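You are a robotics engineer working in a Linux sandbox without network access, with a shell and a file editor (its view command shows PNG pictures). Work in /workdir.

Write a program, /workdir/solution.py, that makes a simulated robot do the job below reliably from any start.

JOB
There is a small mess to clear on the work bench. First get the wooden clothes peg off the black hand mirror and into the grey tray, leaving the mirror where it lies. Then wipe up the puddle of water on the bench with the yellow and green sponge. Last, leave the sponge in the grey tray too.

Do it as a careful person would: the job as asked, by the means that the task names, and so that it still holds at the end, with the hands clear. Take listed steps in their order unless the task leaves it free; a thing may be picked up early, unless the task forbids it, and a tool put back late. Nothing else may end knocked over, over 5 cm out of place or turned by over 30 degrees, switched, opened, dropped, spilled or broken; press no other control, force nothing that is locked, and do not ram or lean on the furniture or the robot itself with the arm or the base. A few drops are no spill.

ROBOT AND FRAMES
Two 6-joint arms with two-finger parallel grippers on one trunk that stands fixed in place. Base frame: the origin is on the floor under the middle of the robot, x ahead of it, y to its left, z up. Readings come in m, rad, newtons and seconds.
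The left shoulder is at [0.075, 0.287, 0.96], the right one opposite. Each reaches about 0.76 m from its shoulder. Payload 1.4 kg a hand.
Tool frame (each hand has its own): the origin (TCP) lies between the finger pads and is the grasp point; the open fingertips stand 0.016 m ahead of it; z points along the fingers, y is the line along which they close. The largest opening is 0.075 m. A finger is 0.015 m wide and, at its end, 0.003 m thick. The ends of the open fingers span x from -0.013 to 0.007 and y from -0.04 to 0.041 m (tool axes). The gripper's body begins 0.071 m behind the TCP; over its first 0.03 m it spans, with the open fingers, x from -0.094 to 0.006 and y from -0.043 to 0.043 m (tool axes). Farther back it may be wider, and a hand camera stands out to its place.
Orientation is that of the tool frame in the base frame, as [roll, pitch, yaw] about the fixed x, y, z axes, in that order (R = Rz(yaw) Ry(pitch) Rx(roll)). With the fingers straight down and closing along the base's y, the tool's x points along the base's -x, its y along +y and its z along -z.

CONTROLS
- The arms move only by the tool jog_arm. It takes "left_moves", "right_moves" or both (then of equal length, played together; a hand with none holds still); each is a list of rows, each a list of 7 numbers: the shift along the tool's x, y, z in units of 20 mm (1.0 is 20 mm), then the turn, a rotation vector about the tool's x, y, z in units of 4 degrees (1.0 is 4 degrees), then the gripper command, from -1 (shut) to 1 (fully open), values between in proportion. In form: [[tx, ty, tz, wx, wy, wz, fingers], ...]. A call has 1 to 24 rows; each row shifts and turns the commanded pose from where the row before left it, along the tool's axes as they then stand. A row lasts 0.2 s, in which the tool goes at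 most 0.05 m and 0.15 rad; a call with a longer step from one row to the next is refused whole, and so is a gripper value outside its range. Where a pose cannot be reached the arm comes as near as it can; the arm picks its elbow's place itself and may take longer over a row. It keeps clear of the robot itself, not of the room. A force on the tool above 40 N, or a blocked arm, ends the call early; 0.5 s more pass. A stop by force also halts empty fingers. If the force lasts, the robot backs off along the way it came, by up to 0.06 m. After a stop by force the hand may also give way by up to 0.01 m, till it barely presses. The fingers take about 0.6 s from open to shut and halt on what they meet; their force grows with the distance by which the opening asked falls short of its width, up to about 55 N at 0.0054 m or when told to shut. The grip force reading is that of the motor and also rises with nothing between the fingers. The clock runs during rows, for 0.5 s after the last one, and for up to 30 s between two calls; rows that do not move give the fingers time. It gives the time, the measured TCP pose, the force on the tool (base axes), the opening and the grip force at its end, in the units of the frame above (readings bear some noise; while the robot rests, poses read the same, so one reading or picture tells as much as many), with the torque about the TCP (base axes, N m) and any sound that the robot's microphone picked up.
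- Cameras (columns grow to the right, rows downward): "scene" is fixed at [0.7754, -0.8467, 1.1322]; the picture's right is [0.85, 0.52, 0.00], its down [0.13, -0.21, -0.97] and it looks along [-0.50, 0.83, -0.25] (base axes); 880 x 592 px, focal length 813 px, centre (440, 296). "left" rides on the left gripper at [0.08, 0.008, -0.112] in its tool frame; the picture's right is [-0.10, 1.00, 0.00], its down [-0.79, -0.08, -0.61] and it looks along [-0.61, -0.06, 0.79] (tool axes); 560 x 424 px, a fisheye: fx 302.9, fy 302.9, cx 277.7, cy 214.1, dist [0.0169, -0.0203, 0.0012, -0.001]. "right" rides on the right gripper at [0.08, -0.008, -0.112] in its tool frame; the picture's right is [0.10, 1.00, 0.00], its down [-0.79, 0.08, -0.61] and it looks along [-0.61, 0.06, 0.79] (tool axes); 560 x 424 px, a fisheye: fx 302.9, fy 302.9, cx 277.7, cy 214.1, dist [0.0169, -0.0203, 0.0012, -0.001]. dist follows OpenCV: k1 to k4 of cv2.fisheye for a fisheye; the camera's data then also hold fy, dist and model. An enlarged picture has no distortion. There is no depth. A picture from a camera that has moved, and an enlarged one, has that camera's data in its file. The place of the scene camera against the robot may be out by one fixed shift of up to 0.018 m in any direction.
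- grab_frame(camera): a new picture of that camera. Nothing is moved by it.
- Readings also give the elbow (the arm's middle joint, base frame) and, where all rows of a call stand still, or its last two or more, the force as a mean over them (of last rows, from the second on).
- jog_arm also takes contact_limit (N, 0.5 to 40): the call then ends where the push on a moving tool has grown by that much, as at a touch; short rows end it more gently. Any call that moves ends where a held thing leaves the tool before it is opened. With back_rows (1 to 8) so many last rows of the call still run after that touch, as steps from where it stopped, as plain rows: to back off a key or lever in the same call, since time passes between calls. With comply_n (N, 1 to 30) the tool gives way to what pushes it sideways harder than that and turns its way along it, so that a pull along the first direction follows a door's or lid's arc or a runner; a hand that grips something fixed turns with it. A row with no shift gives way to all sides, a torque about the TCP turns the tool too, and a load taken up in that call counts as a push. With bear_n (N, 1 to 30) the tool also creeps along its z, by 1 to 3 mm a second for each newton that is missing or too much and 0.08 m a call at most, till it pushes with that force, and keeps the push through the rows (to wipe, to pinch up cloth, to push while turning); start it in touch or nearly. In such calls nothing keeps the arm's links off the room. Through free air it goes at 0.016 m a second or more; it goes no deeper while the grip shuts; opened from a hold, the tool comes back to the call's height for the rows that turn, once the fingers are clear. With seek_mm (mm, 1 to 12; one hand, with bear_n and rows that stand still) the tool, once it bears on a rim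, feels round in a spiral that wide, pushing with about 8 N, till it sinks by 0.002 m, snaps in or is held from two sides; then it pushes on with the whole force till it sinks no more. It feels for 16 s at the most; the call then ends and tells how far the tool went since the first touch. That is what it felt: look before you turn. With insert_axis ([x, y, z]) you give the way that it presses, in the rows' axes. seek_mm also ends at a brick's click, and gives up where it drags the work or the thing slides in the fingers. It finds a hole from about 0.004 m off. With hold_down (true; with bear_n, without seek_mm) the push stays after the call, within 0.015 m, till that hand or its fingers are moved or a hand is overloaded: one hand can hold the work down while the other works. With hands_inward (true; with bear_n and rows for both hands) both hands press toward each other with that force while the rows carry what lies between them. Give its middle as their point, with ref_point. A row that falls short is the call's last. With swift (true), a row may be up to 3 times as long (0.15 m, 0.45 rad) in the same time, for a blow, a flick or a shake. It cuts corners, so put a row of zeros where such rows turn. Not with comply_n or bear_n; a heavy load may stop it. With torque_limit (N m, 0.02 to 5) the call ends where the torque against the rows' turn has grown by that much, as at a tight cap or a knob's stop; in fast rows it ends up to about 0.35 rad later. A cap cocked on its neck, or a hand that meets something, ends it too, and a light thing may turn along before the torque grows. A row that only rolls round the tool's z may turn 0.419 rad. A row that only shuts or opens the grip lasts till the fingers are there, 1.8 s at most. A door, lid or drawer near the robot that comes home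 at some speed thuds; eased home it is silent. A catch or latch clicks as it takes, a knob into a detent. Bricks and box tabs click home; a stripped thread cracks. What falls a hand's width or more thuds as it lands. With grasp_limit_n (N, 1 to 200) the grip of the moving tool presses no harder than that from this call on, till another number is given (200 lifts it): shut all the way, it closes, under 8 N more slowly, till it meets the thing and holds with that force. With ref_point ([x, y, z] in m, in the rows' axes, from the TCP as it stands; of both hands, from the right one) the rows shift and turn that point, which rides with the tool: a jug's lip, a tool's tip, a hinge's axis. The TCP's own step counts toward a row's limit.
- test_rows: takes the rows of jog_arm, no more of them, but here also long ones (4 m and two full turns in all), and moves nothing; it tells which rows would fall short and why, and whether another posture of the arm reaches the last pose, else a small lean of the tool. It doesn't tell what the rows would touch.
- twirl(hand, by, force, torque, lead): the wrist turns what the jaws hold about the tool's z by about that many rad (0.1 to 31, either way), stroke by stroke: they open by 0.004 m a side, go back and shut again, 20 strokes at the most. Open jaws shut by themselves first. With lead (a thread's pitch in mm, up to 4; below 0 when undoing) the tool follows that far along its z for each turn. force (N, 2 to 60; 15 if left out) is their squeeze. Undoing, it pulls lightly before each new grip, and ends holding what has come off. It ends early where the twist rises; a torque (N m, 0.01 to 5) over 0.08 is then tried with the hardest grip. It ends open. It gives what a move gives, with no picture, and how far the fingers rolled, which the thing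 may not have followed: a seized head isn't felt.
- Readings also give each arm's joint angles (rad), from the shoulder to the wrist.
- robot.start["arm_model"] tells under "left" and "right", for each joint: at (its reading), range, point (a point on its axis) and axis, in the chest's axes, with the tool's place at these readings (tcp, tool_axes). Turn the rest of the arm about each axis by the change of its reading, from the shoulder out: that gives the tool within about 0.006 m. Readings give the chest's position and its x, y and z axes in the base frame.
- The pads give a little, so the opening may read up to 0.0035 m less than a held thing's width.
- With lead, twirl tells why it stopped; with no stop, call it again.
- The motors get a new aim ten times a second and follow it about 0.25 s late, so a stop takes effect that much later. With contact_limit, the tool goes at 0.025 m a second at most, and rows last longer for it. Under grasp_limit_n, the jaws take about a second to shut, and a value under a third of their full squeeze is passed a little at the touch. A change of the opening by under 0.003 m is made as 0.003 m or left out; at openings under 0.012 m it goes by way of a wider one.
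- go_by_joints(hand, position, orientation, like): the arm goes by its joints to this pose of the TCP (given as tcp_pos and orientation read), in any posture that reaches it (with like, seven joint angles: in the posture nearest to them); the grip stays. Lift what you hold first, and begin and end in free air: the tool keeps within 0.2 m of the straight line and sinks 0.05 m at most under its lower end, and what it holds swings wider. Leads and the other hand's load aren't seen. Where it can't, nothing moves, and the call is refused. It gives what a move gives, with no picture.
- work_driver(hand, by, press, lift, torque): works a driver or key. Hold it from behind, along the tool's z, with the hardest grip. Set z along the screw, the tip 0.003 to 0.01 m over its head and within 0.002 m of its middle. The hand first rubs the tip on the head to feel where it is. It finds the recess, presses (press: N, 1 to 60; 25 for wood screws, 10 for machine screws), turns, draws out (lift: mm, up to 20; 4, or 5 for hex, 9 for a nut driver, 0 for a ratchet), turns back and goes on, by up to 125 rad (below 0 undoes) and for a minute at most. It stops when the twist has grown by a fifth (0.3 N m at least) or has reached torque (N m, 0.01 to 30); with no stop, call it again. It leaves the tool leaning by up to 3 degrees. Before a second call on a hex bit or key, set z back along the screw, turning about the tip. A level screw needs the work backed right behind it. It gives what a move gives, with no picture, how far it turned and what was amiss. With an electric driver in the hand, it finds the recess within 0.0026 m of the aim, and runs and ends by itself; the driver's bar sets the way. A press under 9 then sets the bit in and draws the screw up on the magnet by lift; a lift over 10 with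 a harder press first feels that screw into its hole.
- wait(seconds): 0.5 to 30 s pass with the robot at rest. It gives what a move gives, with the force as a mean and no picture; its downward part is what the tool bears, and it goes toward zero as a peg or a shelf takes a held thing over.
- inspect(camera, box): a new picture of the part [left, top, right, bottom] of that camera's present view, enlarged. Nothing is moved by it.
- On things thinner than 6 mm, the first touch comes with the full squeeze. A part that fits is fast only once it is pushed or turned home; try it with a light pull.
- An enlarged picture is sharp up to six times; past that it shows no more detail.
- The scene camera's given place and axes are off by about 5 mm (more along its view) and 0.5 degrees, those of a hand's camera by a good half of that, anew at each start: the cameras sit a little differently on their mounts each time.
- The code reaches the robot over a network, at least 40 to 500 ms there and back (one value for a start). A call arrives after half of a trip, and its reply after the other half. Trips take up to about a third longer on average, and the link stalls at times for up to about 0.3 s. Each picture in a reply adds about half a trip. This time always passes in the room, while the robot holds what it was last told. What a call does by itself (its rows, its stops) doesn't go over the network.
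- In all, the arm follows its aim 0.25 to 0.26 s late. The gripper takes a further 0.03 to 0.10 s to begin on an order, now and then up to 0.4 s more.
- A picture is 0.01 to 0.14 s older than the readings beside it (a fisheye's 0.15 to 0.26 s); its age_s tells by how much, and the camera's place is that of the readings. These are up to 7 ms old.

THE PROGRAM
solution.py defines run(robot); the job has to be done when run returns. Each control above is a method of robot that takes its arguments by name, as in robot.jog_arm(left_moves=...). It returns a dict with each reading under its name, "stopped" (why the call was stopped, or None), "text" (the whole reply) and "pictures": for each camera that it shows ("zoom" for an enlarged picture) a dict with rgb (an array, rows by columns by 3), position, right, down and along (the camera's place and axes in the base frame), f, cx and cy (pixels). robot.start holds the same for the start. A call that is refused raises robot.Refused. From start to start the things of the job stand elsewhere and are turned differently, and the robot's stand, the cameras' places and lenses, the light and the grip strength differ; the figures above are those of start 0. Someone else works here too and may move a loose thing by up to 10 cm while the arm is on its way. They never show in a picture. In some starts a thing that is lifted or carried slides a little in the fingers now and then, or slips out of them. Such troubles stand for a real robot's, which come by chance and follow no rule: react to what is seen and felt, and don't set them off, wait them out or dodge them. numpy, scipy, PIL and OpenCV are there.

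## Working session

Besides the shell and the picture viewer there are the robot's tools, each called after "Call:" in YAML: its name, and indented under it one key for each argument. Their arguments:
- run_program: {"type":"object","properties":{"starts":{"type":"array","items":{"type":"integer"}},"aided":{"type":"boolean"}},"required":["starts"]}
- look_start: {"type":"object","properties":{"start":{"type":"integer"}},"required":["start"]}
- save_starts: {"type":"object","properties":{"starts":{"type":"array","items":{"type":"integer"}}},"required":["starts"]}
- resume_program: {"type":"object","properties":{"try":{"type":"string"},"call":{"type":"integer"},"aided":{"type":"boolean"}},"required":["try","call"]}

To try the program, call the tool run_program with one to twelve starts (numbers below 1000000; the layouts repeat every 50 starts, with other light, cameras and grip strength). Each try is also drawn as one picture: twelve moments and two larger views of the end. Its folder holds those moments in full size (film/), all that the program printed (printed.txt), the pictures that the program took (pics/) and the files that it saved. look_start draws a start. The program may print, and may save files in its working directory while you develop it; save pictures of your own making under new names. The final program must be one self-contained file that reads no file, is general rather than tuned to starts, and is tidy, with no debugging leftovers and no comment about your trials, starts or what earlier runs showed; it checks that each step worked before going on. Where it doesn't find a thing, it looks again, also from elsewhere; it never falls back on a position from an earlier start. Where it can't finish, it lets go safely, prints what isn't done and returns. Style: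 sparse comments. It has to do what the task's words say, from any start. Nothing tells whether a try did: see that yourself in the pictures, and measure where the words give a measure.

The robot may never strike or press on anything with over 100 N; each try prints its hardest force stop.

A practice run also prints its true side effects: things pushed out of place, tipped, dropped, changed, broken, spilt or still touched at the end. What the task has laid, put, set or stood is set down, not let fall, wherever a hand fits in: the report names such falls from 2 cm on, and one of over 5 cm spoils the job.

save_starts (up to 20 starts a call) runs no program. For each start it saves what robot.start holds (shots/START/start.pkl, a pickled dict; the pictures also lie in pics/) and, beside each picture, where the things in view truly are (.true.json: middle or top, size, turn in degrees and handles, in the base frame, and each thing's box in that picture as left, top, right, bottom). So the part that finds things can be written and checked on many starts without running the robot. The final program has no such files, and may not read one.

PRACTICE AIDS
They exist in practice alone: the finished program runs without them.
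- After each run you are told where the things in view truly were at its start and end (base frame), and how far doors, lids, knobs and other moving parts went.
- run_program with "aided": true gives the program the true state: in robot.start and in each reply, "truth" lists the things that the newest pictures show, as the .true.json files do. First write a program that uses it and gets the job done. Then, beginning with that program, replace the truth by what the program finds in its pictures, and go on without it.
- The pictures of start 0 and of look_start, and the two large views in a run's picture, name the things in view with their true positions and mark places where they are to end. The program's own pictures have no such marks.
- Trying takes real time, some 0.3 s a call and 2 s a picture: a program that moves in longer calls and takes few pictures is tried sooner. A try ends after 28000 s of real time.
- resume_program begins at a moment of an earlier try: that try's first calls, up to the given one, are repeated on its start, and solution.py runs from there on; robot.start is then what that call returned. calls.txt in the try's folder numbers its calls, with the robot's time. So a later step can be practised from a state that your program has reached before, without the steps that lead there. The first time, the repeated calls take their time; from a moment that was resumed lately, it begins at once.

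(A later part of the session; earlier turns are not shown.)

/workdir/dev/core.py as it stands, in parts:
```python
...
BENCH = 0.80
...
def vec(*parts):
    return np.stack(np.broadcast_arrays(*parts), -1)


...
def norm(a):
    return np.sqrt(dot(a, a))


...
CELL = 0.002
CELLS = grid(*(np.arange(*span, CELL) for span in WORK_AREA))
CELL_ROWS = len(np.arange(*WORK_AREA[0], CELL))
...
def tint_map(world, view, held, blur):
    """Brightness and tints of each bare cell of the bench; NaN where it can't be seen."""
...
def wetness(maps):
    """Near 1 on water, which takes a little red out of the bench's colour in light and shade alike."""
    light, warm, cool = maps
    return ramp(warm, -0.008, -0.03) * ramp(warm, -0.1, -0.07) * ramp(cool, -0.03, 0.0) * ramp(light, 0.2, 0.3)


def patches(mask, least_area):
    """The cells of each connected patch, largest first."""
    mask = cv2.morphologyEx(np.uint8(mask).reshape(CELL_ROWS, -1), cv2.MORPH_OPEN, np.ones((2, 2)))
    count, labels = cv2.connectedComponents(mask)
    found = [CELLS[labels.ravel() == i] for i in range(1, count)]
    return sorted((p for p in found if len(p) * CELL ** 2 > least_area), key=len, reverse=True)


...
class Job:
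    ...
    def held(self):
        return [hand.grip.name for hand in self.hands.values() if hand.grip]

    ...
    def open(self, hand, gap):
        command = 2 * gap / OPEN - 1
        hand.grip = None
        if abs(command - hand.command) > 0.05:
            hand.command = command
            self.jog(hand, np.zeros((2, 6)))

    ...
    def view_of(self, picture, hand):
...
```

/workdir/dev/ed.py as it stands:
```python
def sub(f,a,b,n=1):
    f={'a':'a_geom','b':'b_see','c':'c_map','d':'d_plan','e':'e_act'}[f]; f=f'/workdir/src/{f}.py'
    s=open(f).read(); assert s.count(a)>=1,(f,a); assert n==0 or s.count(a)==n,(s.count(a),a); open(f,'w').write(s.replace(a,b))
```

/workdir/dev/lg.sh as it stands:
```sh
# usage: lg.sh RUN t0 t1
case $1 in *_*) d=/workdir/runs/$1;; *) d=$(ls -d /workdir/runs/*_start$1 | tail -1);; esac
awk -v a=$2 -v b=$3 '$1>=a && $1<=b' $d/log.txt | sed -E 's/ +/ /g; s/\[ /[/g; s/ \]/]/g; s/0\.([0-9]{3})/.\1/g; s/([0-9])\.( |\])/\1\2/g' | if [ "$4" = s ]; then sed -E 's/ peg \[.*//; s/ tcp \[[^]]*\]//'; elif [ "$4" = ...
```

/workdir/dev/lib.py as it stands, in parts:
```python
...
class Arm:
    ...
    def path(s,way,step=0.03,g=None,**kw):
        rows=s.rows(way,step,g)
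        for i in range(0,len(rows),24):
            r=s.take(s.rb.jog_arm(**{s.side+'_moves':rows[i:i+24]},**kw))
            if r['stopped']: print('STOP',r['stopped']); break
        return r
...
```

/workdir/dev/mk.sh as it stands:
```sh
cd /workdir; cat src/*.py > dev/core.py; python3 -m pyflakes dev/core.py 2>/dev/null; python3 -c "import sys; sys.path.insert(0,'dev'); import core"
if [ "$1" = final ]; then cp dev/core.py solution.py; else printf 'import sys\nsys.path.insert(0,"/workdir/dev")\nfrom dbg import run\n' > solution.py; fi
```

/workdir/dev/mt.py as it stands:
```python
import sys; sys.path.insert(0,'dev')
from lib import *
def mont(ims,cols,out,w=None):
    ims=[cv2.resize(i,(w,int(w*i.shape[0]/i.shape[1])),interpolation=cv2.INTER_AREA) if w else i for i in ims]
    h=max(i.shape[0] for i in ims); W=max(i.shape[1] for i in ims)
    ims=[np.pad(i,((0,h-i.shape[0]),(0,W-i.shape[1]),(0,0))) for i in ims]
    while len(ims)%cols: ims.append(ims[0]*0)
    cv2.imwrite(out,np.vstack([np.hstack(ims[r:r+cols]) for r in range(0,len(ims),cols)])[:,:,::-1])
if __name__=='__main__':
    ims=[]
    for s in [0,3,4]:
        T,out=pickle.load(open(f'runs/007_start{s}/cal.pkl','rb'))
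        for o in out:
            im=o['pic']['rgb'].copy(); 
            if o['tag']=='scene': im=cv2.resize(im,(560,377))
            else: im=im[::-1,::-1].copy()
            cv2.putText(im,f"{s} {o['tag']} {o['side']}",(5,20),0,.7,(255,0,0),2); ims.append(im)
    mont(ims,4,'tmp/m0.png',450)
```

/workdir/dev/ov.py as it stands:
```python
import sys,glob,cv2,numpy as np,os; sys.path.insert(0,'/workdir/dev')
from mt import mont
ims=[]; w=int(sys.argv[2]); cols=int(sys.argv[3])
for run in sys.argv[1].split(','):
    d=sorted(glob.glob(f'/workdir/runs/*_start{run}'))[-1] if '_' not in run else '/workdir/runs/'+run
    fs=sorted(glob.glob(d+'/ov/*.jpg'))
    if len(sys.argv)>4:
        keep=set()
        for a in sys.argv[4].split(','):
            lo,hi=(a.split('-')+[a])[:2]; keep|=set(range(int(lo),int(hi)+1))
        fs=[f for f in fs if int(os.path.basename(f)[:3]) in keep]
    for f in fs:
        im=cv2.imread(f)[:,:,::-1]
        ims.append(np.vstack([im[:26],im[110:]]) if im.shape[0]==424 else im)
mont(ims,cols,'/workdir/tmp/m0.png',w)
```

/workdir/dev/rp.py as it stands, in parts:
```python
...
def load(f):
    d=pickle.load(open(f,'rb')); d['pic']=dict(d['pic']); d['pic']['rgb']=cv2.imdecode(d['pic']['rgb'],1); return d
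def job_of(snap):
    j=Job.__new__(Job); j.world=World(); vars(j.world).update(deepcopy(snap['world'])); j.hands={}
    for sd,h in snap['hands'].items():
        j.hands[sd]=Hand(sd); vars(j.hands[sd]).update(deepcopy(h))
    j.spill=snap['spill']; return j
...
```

View /workdir/tmp/m0.png

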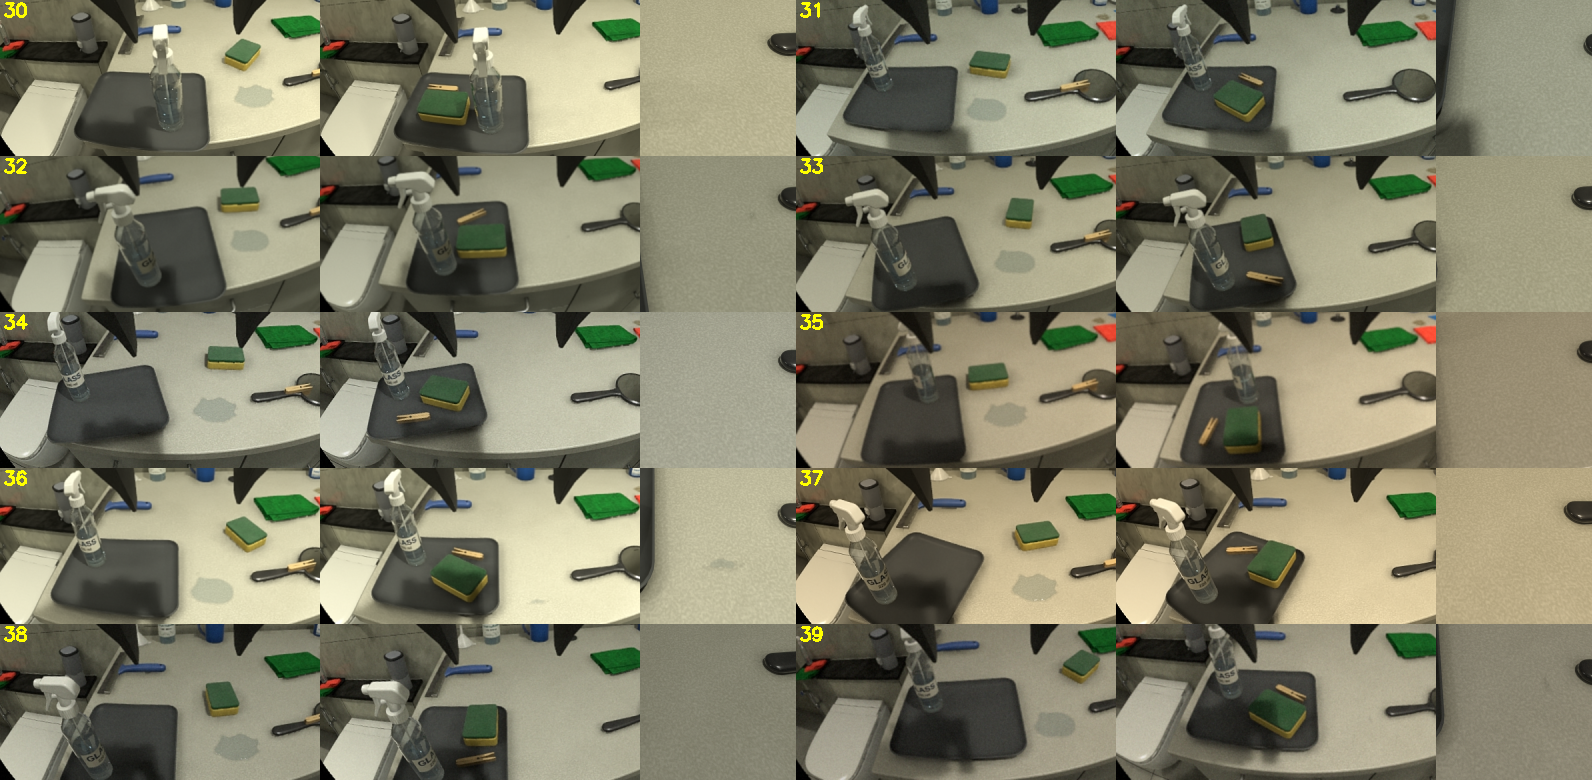

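```bash
cd /workdir; python3 - <<'E'
import glob,cv2,numpy as np
ims=[]
for s,k in ((36,0),(36,1),(32,1),(39,1)):
    f=sorted(glob.glob(f'runs/024_start{s}/pics/*zoom.png'))[k]; im=cv2.imread(f)[::-1,::-1].astype(np.float32); print(f,im.shape)
    b=cv2.GaussianBlur(im,(0,0),5); w=np.log(b[...,2]+8)-np.log(b[...,1]+8); w-=np.median(w); l=np.log(b.mean(2)); l-=cv2.medianBlur(np.uint8(np.clip(l*40,0,255)),151)/40
    print(np.percentile(w,[.05,.5,5,50,95]))
    col=[cv2.resize(x,(390,300),interpolation=cv2.INTER_AREA) for x in (im,np.repeat(np.clip(128+w*3000,0,255)[...,None],3,2))]
    ims.append(np.vstack(col))
cv2.imwrite('tmp/m0.png',np.hstack(ims).astype(np.uint8))
E
```

```text
runs/024_start36/pics/124_zoom.png (560, 560, 3)
[-0.52728388 -0.32901295 -0.02972746  0.          0.00491507]
runs/024_start36/pics/143_zoom.png (560, 560, 3)
[-0.03495264 -0.03309584 -0.0243521   0.          0.00174713]
runs/024_start32/pics/201_zoom.png (560, 560, 3)
[-0.03510246 -0.03084113 -0.00131941  0.          0.0018177 ]
runs/024_start39/pics/153_zoom.png (560, 560, 3)
[-0.03583737 -0.02776148 -0.00325346  0.          0.0027523 ]
```

View /workdir/tmp/m0.png

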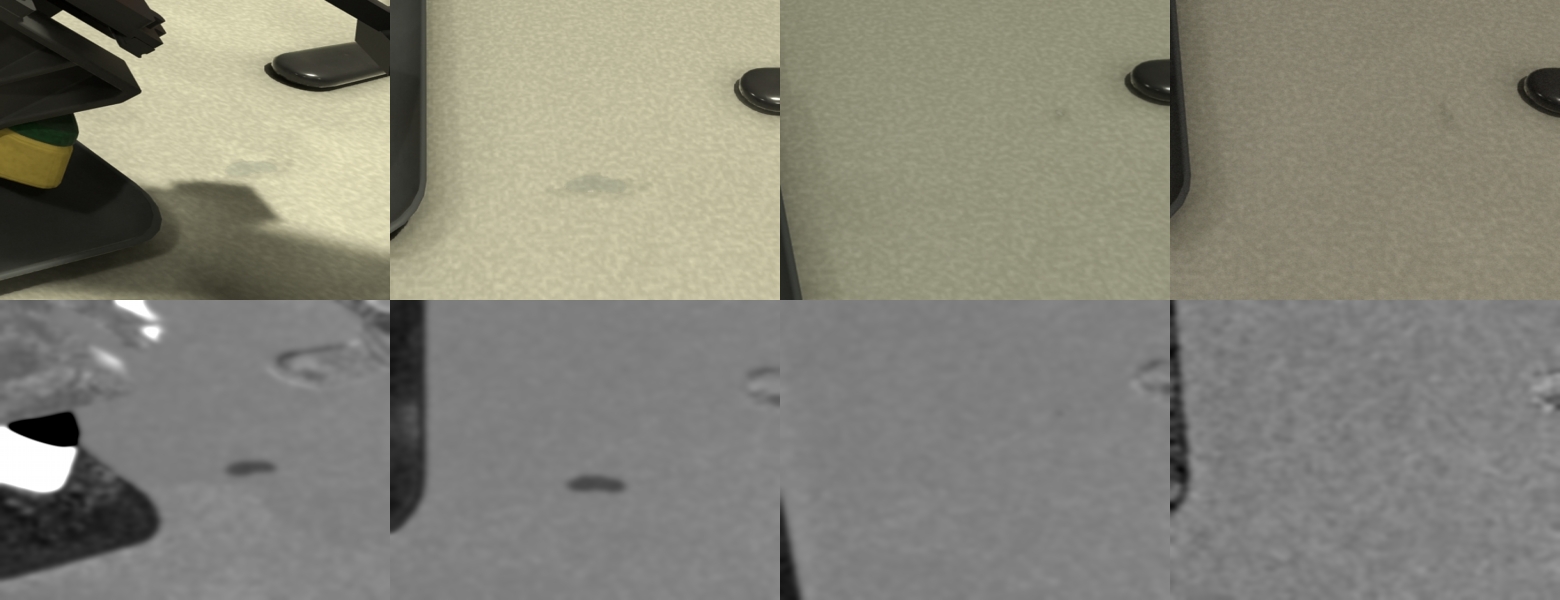

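```bash
cd /workdir; cat > dev/zt.py <<'E'
from rp import *
import os,re
out=[]
for d in sorted(glob.glob('/workdir/runs/0[12][0-9]_start*')):
    if int(os.path.basename(d)[:3])<17 or not os.path.exists(d+'/looks'): continue
    zs=sorted(glob.glob(d+'/pics/*zoom.png')); ns=[]; n=0
    for l in open(d+'/log.txt'):
        t=l.split()
        if len(t)>2 and t[1]=='look': n=int(t[2])
        if len(t)>2 and t[1]=='WATER': ns.append((n,int(t[2])))
    if len(ns)!=len(zs): print('skip',d); continue
    for (n,old),z in zip(ns,zs):
        L=load(f'{d}/looks/{n:03d}.pkl'); j=job_of(L['after']); h=j.hands[L['side']]; w=j.world
        pic=json.load(open(z[:-3]+'json')); pic['rgb']=cv2.imread(z)[...,::-1]
        area=CELLS[cKDTree(j.spill).query(CELLS,distance_upper_bound=.03)[0]<.03]
        v=j.view_of(pic,h); maps=tint_map(w,v,j.held(),0.002*v.f/norm(v.camera[0]-vec(*area.mean(0),BENCH)))
        out.append((os.path.basename(d),n,L['side'],old,maps.astype(np.float32),area,j.spill,z))
pickle.dump(out,open('/workdir/tmp/zooms.pkl','wb')); print(len(out))
E
cd dev; python3 zt.py; cat > zt2.py <<'E'
from rp import *
Z=pickle.load(open('/workdir/tmp/zooms.pkl','rb')); tiles=[]
for name,n,side,old,maps,area,spill,z in Z:
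    inside=cKDTree(area).query(CELLS,distance_upper_bound=CELL)[0]<CELL/2
    base=np.nanpercentile(maps[1,inside],60); m=maps.copy(); m[1]-=base; wet=wetness(m)
    r=[sum(map(len,patches(inside&(wet>t),.25e-4))) for t in (.05,.15,.3,.6)]
    if any(r) or old:
        print(name,n,side[0],old,'base %.3f'%base,r)
        i0,j0=((area.min(0)-CELLS[0])/CELL).astype(int); i1,j1=((area.max(0)-CELLS[0])/CELL).astype(int)
        a=np.where(inside,np.nan_to_num(m[1],nan=.04),.02).reshape(CELL_ROWS,-1)[i0:i1,j0:j1][::-1,::-1]
        t=np.hstack([cv2.resize(cv2.imread(z)[::-1,::-1],(150,150),interpolation=cv2.INTER_AREA),cv2.resize(np.repeat(np.clip(128+a*3000,0,255)[...,None],3,2).astype(np.uint8),(150,150))]).copy()
        cv2.putText(t,f'{name[9:]}:{n}',(2,14),0,.5,(0,255,255),1); tiles.append(t)
while len(tiles)%5: tiles.append(tiles[0]*0)
cv2.imwrite('/workdir/tmp/m0.png',np.vstack([np.hstack(tiles[i:i+5]) for i in range(0,min(len(tiles),30),5)]))
E
python3 zt2.py
```

```text
92
021_start115 17 r 50 base -0.002 [93, 87, 65, 42]
```

View /workdir/tmp/m0.png

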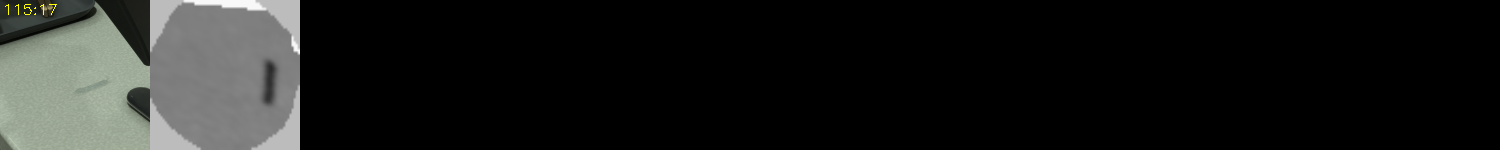

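```bash
cd /workdir; python3 - <<'E'
import sys; sys.path.insert(0,'dev')
from ed import sub
sub('c','''    wet = wetness(maps)
    inside = cKDTree(area).query(CELLS, distance_upper_bound=CELL)[0] < CELL / 2
''','''    light, warm, cool = maps
    inside = cKDTree(area).query(CELLS, distance_upper_bound=CELL)[0] < CELL / 2
    shown = warm[inside & np.isfinite(warm)]
    wet = wetness((light, warm - (np.percentile(shown, 60) if len(shown) > len(spill) else 0), cool))
''')
sub('c',"(wet > 0.6), drop)","(wet > 0.1), drop)")
sub('e',"drop = 0.25e-4 if world.wipes < 2 else 0.8e-4","drop = 0.25e-4 * 2.0 ** np.clip(world.wipes - 1, 0, 3)")
E
bash dev/mk.sh
```

```text
(no output)
```

Call:
run_program:
  starts: [32,34,36]
  aided: true

```text
start 32: the program ran to its end; ended at 265 s after 177 calls; force stops 0; side effects: none; picture: runs/025_start32/film.png
truly, at the start (base frame, m): clothes peg middle [0.496, -0.2, 0.817], turned -90.0 degrees; tray middle [0.484, 0.175, 0.808], turned 0.0 degrees; sponge middle [0.607, -0.016, 0.816]; hand mirror middle [0.5, -0.2, 0.806], turned -90.0 degrees; labelled spray head middle [0.425, 0.214, 0.91], turned -83.0 degrees; labelled spray trigger middle [0.423, 0.233, 0.978], turned to -0.0 degrees (shut 0.0, open 22.0); labelled spray bottle middle [0.426, 0.208, 0.886], turned -83.0 degrees; beige jaw middle [0.504, -0.196, 0.817], turned to -0.0 degrees (shut 0.0, open 16.0)
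truly, at the end (base frame, m): clothes peg middle [0.565, 0.162, 0.809], turned -60.0 degrees; tray middle [0.492, 0.178, 0.808], turned 1.0 degrees; sponge middle [0.482, 0.134, 0.82]; hand mirror middle [0.5, -0.2, 0.806], turned -90.0 degrees; labelled spray trigger middle [0.428, 0.235, 0.978], turned to -0.0 degrees (shut 0.0, open 22.0); labelled spray head middle [0.431, 0.216, 0.91], turned -83.0 degrees; labelled spray bottle middle [0.432, 0.21, 0.886], turned -83.0 degrees; beige jaw middle [0.569, 0.169, 0.809], turned to -0.0 degrees (shut 0.0, open 16.0)
truly, parts that move: labelled spray trigger turns from 0 (shut) to 22 (open) degrees: -0 at the start, -0 to -0 on the way, -0 at the end; beige jaw turns from 0 (shut) to 16 (open) degrees: -0 at the start, -0 to -0 on the way, -0 at the end; top left drawer slides from 0 (shut) to 400 (open) mm: 0 at the start, 0 to 0 on the way, 0 at the end; left cupboard door turns from 0 (shut) to 95 (open) degrees: 0 at the start, 0 to 0 on the way, 0 at the end; middle left drawer slides from 0 (shut) to 400 (open) mm: 0 at the start, 0 to 0 on the way, 0 at the end
Done: peg and sponge are in the tray, and the bench is dry.

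start 34: the program ran to its end; ended at 312 s after 168 calls; force stops 0; side effects: none; picture: runs/025_start34/film.png
truly, at the start (base frame, m): clothes peg middle [0.496, -0.15, 0.817], turned -90.0 degrees; tray middle [0.491, 0.285, 0.808], turned -73.0 degrees; sponge middle [0.642, 0.001, 0.816]; hand mirror middle [0.5, -0.15, 0.806], turned -90.0 degrees; labelled spray head middle [0.511, 0.353, 0.91], turned -156.0 degrees; labelled spray trigger middle [0.528, 0.361, 0.978], turned to -0.0 degrees (shut 0.0, open 22.0); labelled spray bottle middle [0.505, 0.351, 0.886], turned -156.0 degrees; beige jaw middle [0.504, -0.146, 0.817], turned to -0.0 degrees (shut 0.0, open 16.0)
truly, at the end (base frame, m): clothes peg middle [0.559, 0.245, 0.809], turned 77.0 degrees; tray middle [0.491, 0.285, 0.808], turned -73.0 degrees; sponge middle [0.491, 0.246, 0.82]; hand mirror middle [0.504, -0.151, 0.806], turned -89.0 degrees; labelled spray head middle [0.511, 0.353, 0.91], turned -156.0 degrees; labelled spray trigger middle [0.528, 0.361, 0.978], turned to -0.0 degrees (shut 0.0, open 22.0); labelled spray bottle middle [0.505, 0.351, 0.886], turned -156.0 degrees; beige jaw middle [0.565, 0.239, 0.809], turned to -0.0 degrees (shut 0.0, open 16.0)
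truly, parts that move: labelled spray trigger turns from 0 (shut) to 22 (open) degrees: -0 at the start, -0 to -0 on the way, -0 at the end; beige jaw turns from 0 (shut) to 16 (open) degrees: -0 at the start, -0 to -0 on the way, -0 at the end; top left drawer slides from 0 (shut) to 400 (open) mm: 0 at the start, 0 to 0 on the way, 0 at the end; left cupboard door turns from 0 (shut) to 95 (open) degrees: 0 at the start, 0 to 0 on the way, 0 at the end; middle left drawer slides from 0 (shut) to 400 (open) mm: 0 at the start, 0 to 0 on the way, 0 at the end
the peg slipped out of the fingers; looking again
Done: peg and sponge are in the tray, and the bench is dry.

start 36: the program ran to its end; ended at 182 s after 125 calls; force stops 0; side effects: none; picture: runs/025_start36/film.png
truly, at the start (base frame, m): clothes peg middle [0.446, -0.15, 0.817], turned -90.0 degrees; tray middle [0.47, 0.24, 0.808], turned -90.0 degrees; sponge middle [0.582, -0.054, 0.816]; hand mirror middle [0.45, -0.15, 0.806], turned -90.0 degrees; labelled spray head middle [0.509, 0.299, 0.91], turned -173.0 degrees; labelled spray trigger middle [0.528, 0.301, 0.978], turned to -0.0 degrees (shut 0.0, open 22.0); labelled spray bottle middle [0.503, 0.298, 0.886], turned -173.0 degrees; beige jaw middle [0.454, -0.146, 0.817], turned to -0.0 degrees (shut 0.0, open 16.0); top left drawer middle [0.54, 0.185, 0.667], slid to 0.0 (shut 0.0, open 0.4)
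truly, at the end (base frame, m): clothes peg middle [0.525, 0.181, 0.809], turned 75.0 degrees; tray middle [0.471, 0.24, 0.808], turned -90.0 degrees; sponge middle [0.446, 0.189, 0.82]; hand mirror middle [0.45, -0.15, 0.806], turned -90.0 degrees; labelled spray head middle [0.51, 0.299, 0.91], turned -173.0 degrees; labelled spray trigger middle [0.528, 0.302, 0.978], turned to -0.0 degrees (shut 0.0, open 22.0); labelled spray bottle middle [0.504, 0.298, 0.886], turned -173.0 degrees; beige jaw middle [0.517, 0.179, 0.809], turned to -0.0 degrees (shut 0.0, open 16.0)
truly, parts that move: labelled spray trigger turns from 0 (shut) to 22 (open) degrees: -0 at the start, -0 to -0 on the way, -0 at the end; beige jaw turns from 0 (shut) to 16 (open) degrees: -0 at the start, -0 to -0 on the way, -0 at the end; top left drawer slides from 0 (shut) to 400 (open) mm: 0 at the start, 0 to 0 on the way, 0 at the end; left cupboard door turns from 0 (shut) to 95 (open) degrees: 0 at the start, 0 to 0 on the way, 0 at the end; middle left drawer slides from 0 (shut) to 400 (open) mm: 0 at the start, 0 to 0 on the way, 0 at the end
Done: peg and sponge are in the tray, and the bench is dry.
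```

```bash
cd /workdir; python3 dev/sum.py 025; for s in 32 34 36; do echo == $s; grep -v 'TRUE labelled' runs/025_start$s/log.txt | grep -B3 -A1 TRUE | sed -E 's/ +/ /g; s/ sp \[.*//' | cut -c1-130; done
```

```text
32 |P bench:r10 |P tray:l18 |S drag:r45 |S wipe:r42b tray:r42b w0 w0 | 265s 177c 33l
34 |P <57s the peg slipped out of the fingers> [76s moved peg [-45 -3 -14]] |P tray:l42 |S drag:r45 |S wipe:l35b tray:l35b w0 w0 | 312s 168c 31l
36 |P tray:l42 |S wipe:r35b tray:r35b w0 w0 | 182s 125c 23l
== 32
 119 look 15 l f t m fix [ 3. 9. -4.] [ 2.4 3.6 -0.4] tcp [0.553 0.164 0.869]
 122 move l 1 [0.556 0.165 0.847] err [-0.4 -1.4 0.2] 0.2 gap 0.0131 16.3N D 0.472 # 84
 125 move l 2 [0.564 0.165 0.823] err [-1.3 2.1 3.3] 0.5 gap 0.0131 16.6N D 0.476 # 86
 126 TRUE tray [0.484, 0.175, 0.808] 0.0 -> [0.492, 0.178, 0.808] 1.0 # 87
 128 move l 1 [0.56 0.172 0.834] err [ 0.8 -0.3 -5.6] 0.5 gap 0.0361 0.0N D 0.472 # 89
== 34
 105 look 11 l m p fix [ -1. 10. -10.] [1. 4.2 2.3] tcp [ 0.447 -0.149 0.836]
 108 move l 1 [ 0.443 -0.155 0.816] err [-1.2 1.1 0.1] 0.5 gap 0.0360 0.2N D 0.482 # 60
 108 look 12 l f m p fix [ -1. 10. -10.] [1.1 4.3 2.4] tcp [ 0.443 -0.155 0.816]
 112 TRUE hand mirror [0.5, -0.15, 0.806] -90.0 -> [0.504, -0.151, 0.806] -89.0 # 62
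 117 move l 1 [ 0.433 -0.144 0.858] err [0.1 1.3 0.8] 0.7 gap 0.0126 13.7N D 0.504 # 65
== 36
```

```bash
cd /workdir; bash dev/lg.sh 025_start34 28 78 p | cut -c1-140; sed -n 20,33p runs/025_start34/calls.txt | tr '\n' ';'; python3 dev/ov.py 34 560 3 6-8
```

```text
 29 move r 10 [.302 -0.36 1.068] err [-2.4 8.5 0.7] 2.5 gap .0751 0.0N D .398 # 15
 32 move r 1 [.304 -.369 1.067] err [-0.5 -0.6 -0.5] 0.1 gap .0751 0.1N D .397 # 17
 32 look 4 r f t m s p fix [-8 -1 -2] [2.3 1.8 -1.4] peg [.501 -.155 1.604]
 32 bottle clearness 0.91
 32 plan sponge 11.4 right pitch 45 back .000 wipe False kind drag [.601 .057 1.954]
 32 plan sponge 5.9 left pitch 42 back .000 wipe True kind tray [.494 .242 1.335]
 32 survey water 1016 [.485 .042] [0.06 .084] bottle [0.51 0.35] mount [array([-4.747, -.683, 2.176]), array([-2.601, -.109, 1.694])]
 32 TAKE peg # 18
 32 plan peg 11.1 right pitch 10 back .000 wipe False kind bench [.436 -.044 1.309]
 32 PARK left # 18
 41 move r 14 [.487 -.171 .878] err [-1.8 -6.7 0] 2.8 gap .0751 0.1N D .462 # 20
 41 look 5 r m s p fix [-2 -11 -2] [-0.6 2 -1.8] peg [0.5 -.155 1.558]
 46 move r 1 [0.5 -.161 .849] err [-0.3 0.9 -0.7] 0.2 gap .0360 0.0N D .458 # 24
 46 look 6 r f m s p fix [-1 -12 -2] [-0.7 2.2 -1.8] peg [0.5 -.156 1.548]
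 50 move r 1 [0.5 -.157 .831] err [-0 0.7 -0.2] 0.1 gap .0360 0.0N D .454 # 27
 50 look 7 r f m s p fix [-1 -12 -2] [-0.8 2.2 -1.8] peg [0.5 -.157 1.552]
 57 PRINT the peg slipped out of the fingers; looking again
 57 RECOVER # 31
 62 move r 1 [.477 -.165 0.89] err [-0.5 -0.4 0.2] 0.3 gap .0751 0.1N D .450 # 34
 62 PARK left # 34
 62 PARK right # 34
 68 move r 13 [.303 -.361 1.068] err [-5.4 10.8 -0.5] 2.7 gap .0751 0.0N D .398 # 37
 71 move r 1 [.308 -.371 1.067] err [-0.2 0.1 -1.3] 0.2 gap .0751 0.0N D .401 # 39
 76 move l 10 [.341 .149 1.067] err [-1.6 3.2 -2.2] 1.9 gap .0751 0.1N D .416 # 41
 76 MOVED peg [-45 -3 -14]
 76 look 8 l f t m s p fix [-5 1 -7] [-2.5 1.6 3.3] peg [.444 -.164 1.321]
20 40.9 s wait;21 41.2 s grab_frame;22 43.1 s jog_arm;23 45.0 s jog_arm;24 46.4 s wait;25 46.8 s grab_frame;26 48.7 s jog_arm;27 50.1 s wait;28 50.5 s grab_frame;29 53.5 s jog_arm;30 54.9 s wait;31 56.7 s jog_arm;32 58.4 s jog_arm;33 60.3 s jog_arm;
```

View /workdir/tmp/m0.png

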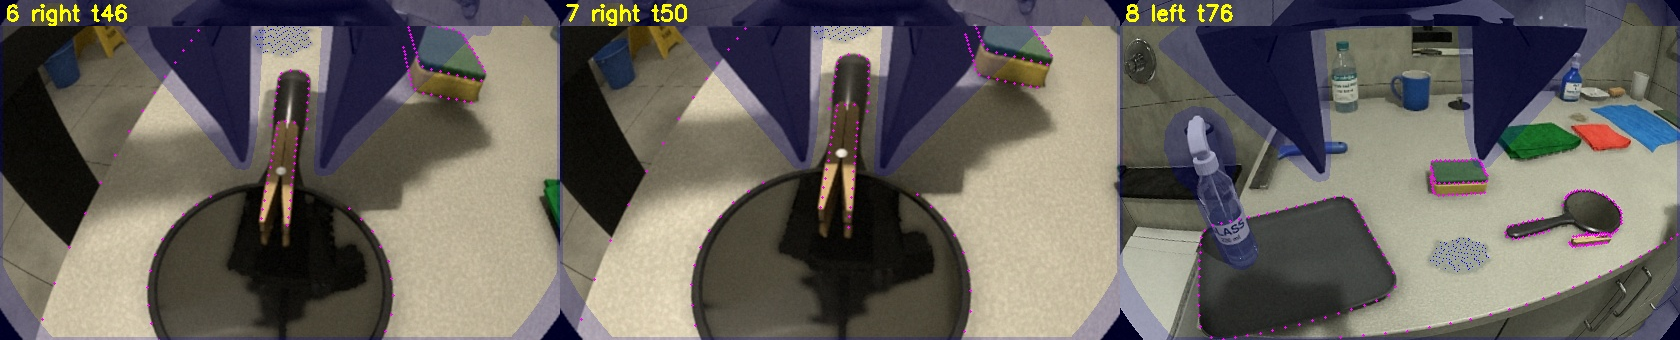

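```bash
cd /workdir; python3 - <<'E'
import sys,glob,cv2,numpy as np
fs=sorted(glob.glob('/workdir/runs/025_start34/pics/*right.png')); print([f[-13:-10] for f in fs[:14]])
E
cat > solution.py <<'E'
def run(robot):
    print(robot.start['text'][:900].replace('\n',' | '))
    r=robot.wait(seconds=0.5); print(r['right_finger_gap'],r['right_finger_force']); robot.grab_frame(camera='right')
E
```

```text
['000', '017', '023', '027', '032', '036', '084', '116', '121', '126', '158', '180']
```

Call:
resume_program:
  try: "025_start34"
  call: 31

```text
start 34: the program ran to its end; ended at 59 s after 2 calls; force stops 0; side effects: peg is still touched; peg jaw is still touched; sponge was laid on the spill, not wiped over it; picture: runs/026_start34/film.png
truly, at the start (base frame, m): clothes peg middle [0.496, -0.15, 0.817], turned -90.0 degrees; tray middle [0.491, 0.285, 0.808], turned -73.0 degrees; sponge middle [0.642, 0.001, 0.816]; hand mirror middle [0.5, -0.15, 0.806], turned -90.0 degrees; labelled spray head middle [0.511, 0.353, 0.91], turned -156.0 degrees; labelled spray trigger middle [0.528, 0.361, 0.978], turned to -0.0 degrees (shut 0.0, open 22.0); labelled spray bottle middle [0.505, 0.351, 0.886], turned -156.0 degrees; beige jaw middle [0.504, -0.146, 0.817], turned to -0.0 degrees (shut 0.0, open 16.0)
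truly, at the end (base frame, m): clothes peg middle [0.485, -0.155, 0.847], turned -90.0 degrees; tray middle [0.491, 0.285, 0.808], turned -73.0 degrees; sponge middle [0.642, 0.001, 0.816]; hand mirror middle [0.5, -0.15, 0.806], turned -90.0 degrees; beige jaw middle [0.492, -0.151, 0.847], turned to -0.0 degrees (shut 0.0, open 16.0); labelled spray head middle [0.511, 0.353, 0.91], turned -156.0 degrees; labelled spray trigger middle [0.528, 0.361, 0.978], turned to -0.0 degrees (shut 0.0, open 22.0); labelled spray bottle middle [0.505, 0.351, 0.886], turned -156.0 degrees; cleaning cloth middle [0.759, -0.238, 0.809], its own corners [[0.7, -0.139, 0.802], [0.699, -0.155, 0.807], [0.684, -0.154, 0.81], [0.709, -0.143, 0.816]], 29% lying open; cleaning cloth middle [0.739, -0.446, 0.806], its own corners [[0.686, -0.374, 0.802], [0.682, -0.385, 0.802], [0.682, -0.383, 0.806], [0.691, -0.376, 0.807]], 27% lying open; top left drawer middle [0.59, 0.185, 0.667], slid to 0.0 (shut 0.0, open 0.4); left cupboard door middle [0.409, -0.158, 0.431], turned to 0.0 degrees (shut 0.0, open 95.0)
truly, parts that move: labelled spray trigger turns from 0 (shut) to 22 (open) degrees: -0 at the start, -0 to -0 on the way, -0 at the end; beige jaw turns from 0 (shut) to 16 (open) degrees: -0 at the start, -0 to -0 on the way, -0 at the end; top left drawer slides from 0 (shut) to 400 (open) mm: 0 at the start, 0 to 0 on the way, 0 at the end; left cupboard door turns from 0 (shut) to 95 (open) degrees: 0 at the start, 0 to 0 on the way, 0 at the end
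clock: 56.7 | left_tcp_pos: [0.3083, 0.3798, 1.0691] | left_orientation: [-3.138, 0.492, 2.884] | left_contact_force: [1.3, 0.5, 1.7] | left_ft_torque: [0.01, 0.03, 0.03] | left_finger_gap: 0.0751 | left_finger_force: 0.0 | left_joint angles: [-0.407, -0.216, 0.0, 1.676, 1.285, 1.272, -0.604] | left_elbow: [0.0261, 0.2851, 1.2179] | right_tcp_pos: [0.4902, -0.1494, 0.8621] | right_orientation: [-3.098, 0.185, -1.546] | right_contact_force: [5.6, 1.7, 0.4] | right_ft_torque: [0.02, 0.0, -0.01] | right_finger_gap: 0.0136 | right_finger_force: 0.4 | right_joint angles: [0.368, 0.738, 0.0, 1.265, 1.033, 1.412, -1.215] | right_elbow: [0.2451, -0.2289, 1.1551] | right joints allow a turn about the tool's z of: [3.316, -0.698] | chest position: [-0.0001, -0.0001, 0.96] | chest axes: [[1.0, 0.0, 0.0], [0.0, 1.0, 0.0], [0.0, 0.0, 1.0]]
0.0133 15.0
```

```bash
cd /workdir; ls; wc -l src/*.py; grep -n "holds\|def follow_load\|def lower\|def pick\|def recover\|class Hold" src/*.py
```

```text
dev
pics
runs
shots
solution.py
src
start0
tmp
  220 src/a_geom.py
  404 src/b_see.py
   93 src/c_map.py
  425 src/d_plan.py
  498 src/e_act.py
 1640 total
src/d_plan.py:133:def pick_options(world, grip):
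src/e_act.py:30:    def holds(self, name):
src/e_act.py:86:    def follow_load(self, hand):
src/e_act.py:91:            if not hand.holds(name):
src/e_act.py:297:    def pick(self, hand, step):
src/e_act.py:323:            if not hand.holds(name):
src/e_act.py:362:    def lower(self, hand, pose):
src/e_act.py:442:    def recover(self):
```

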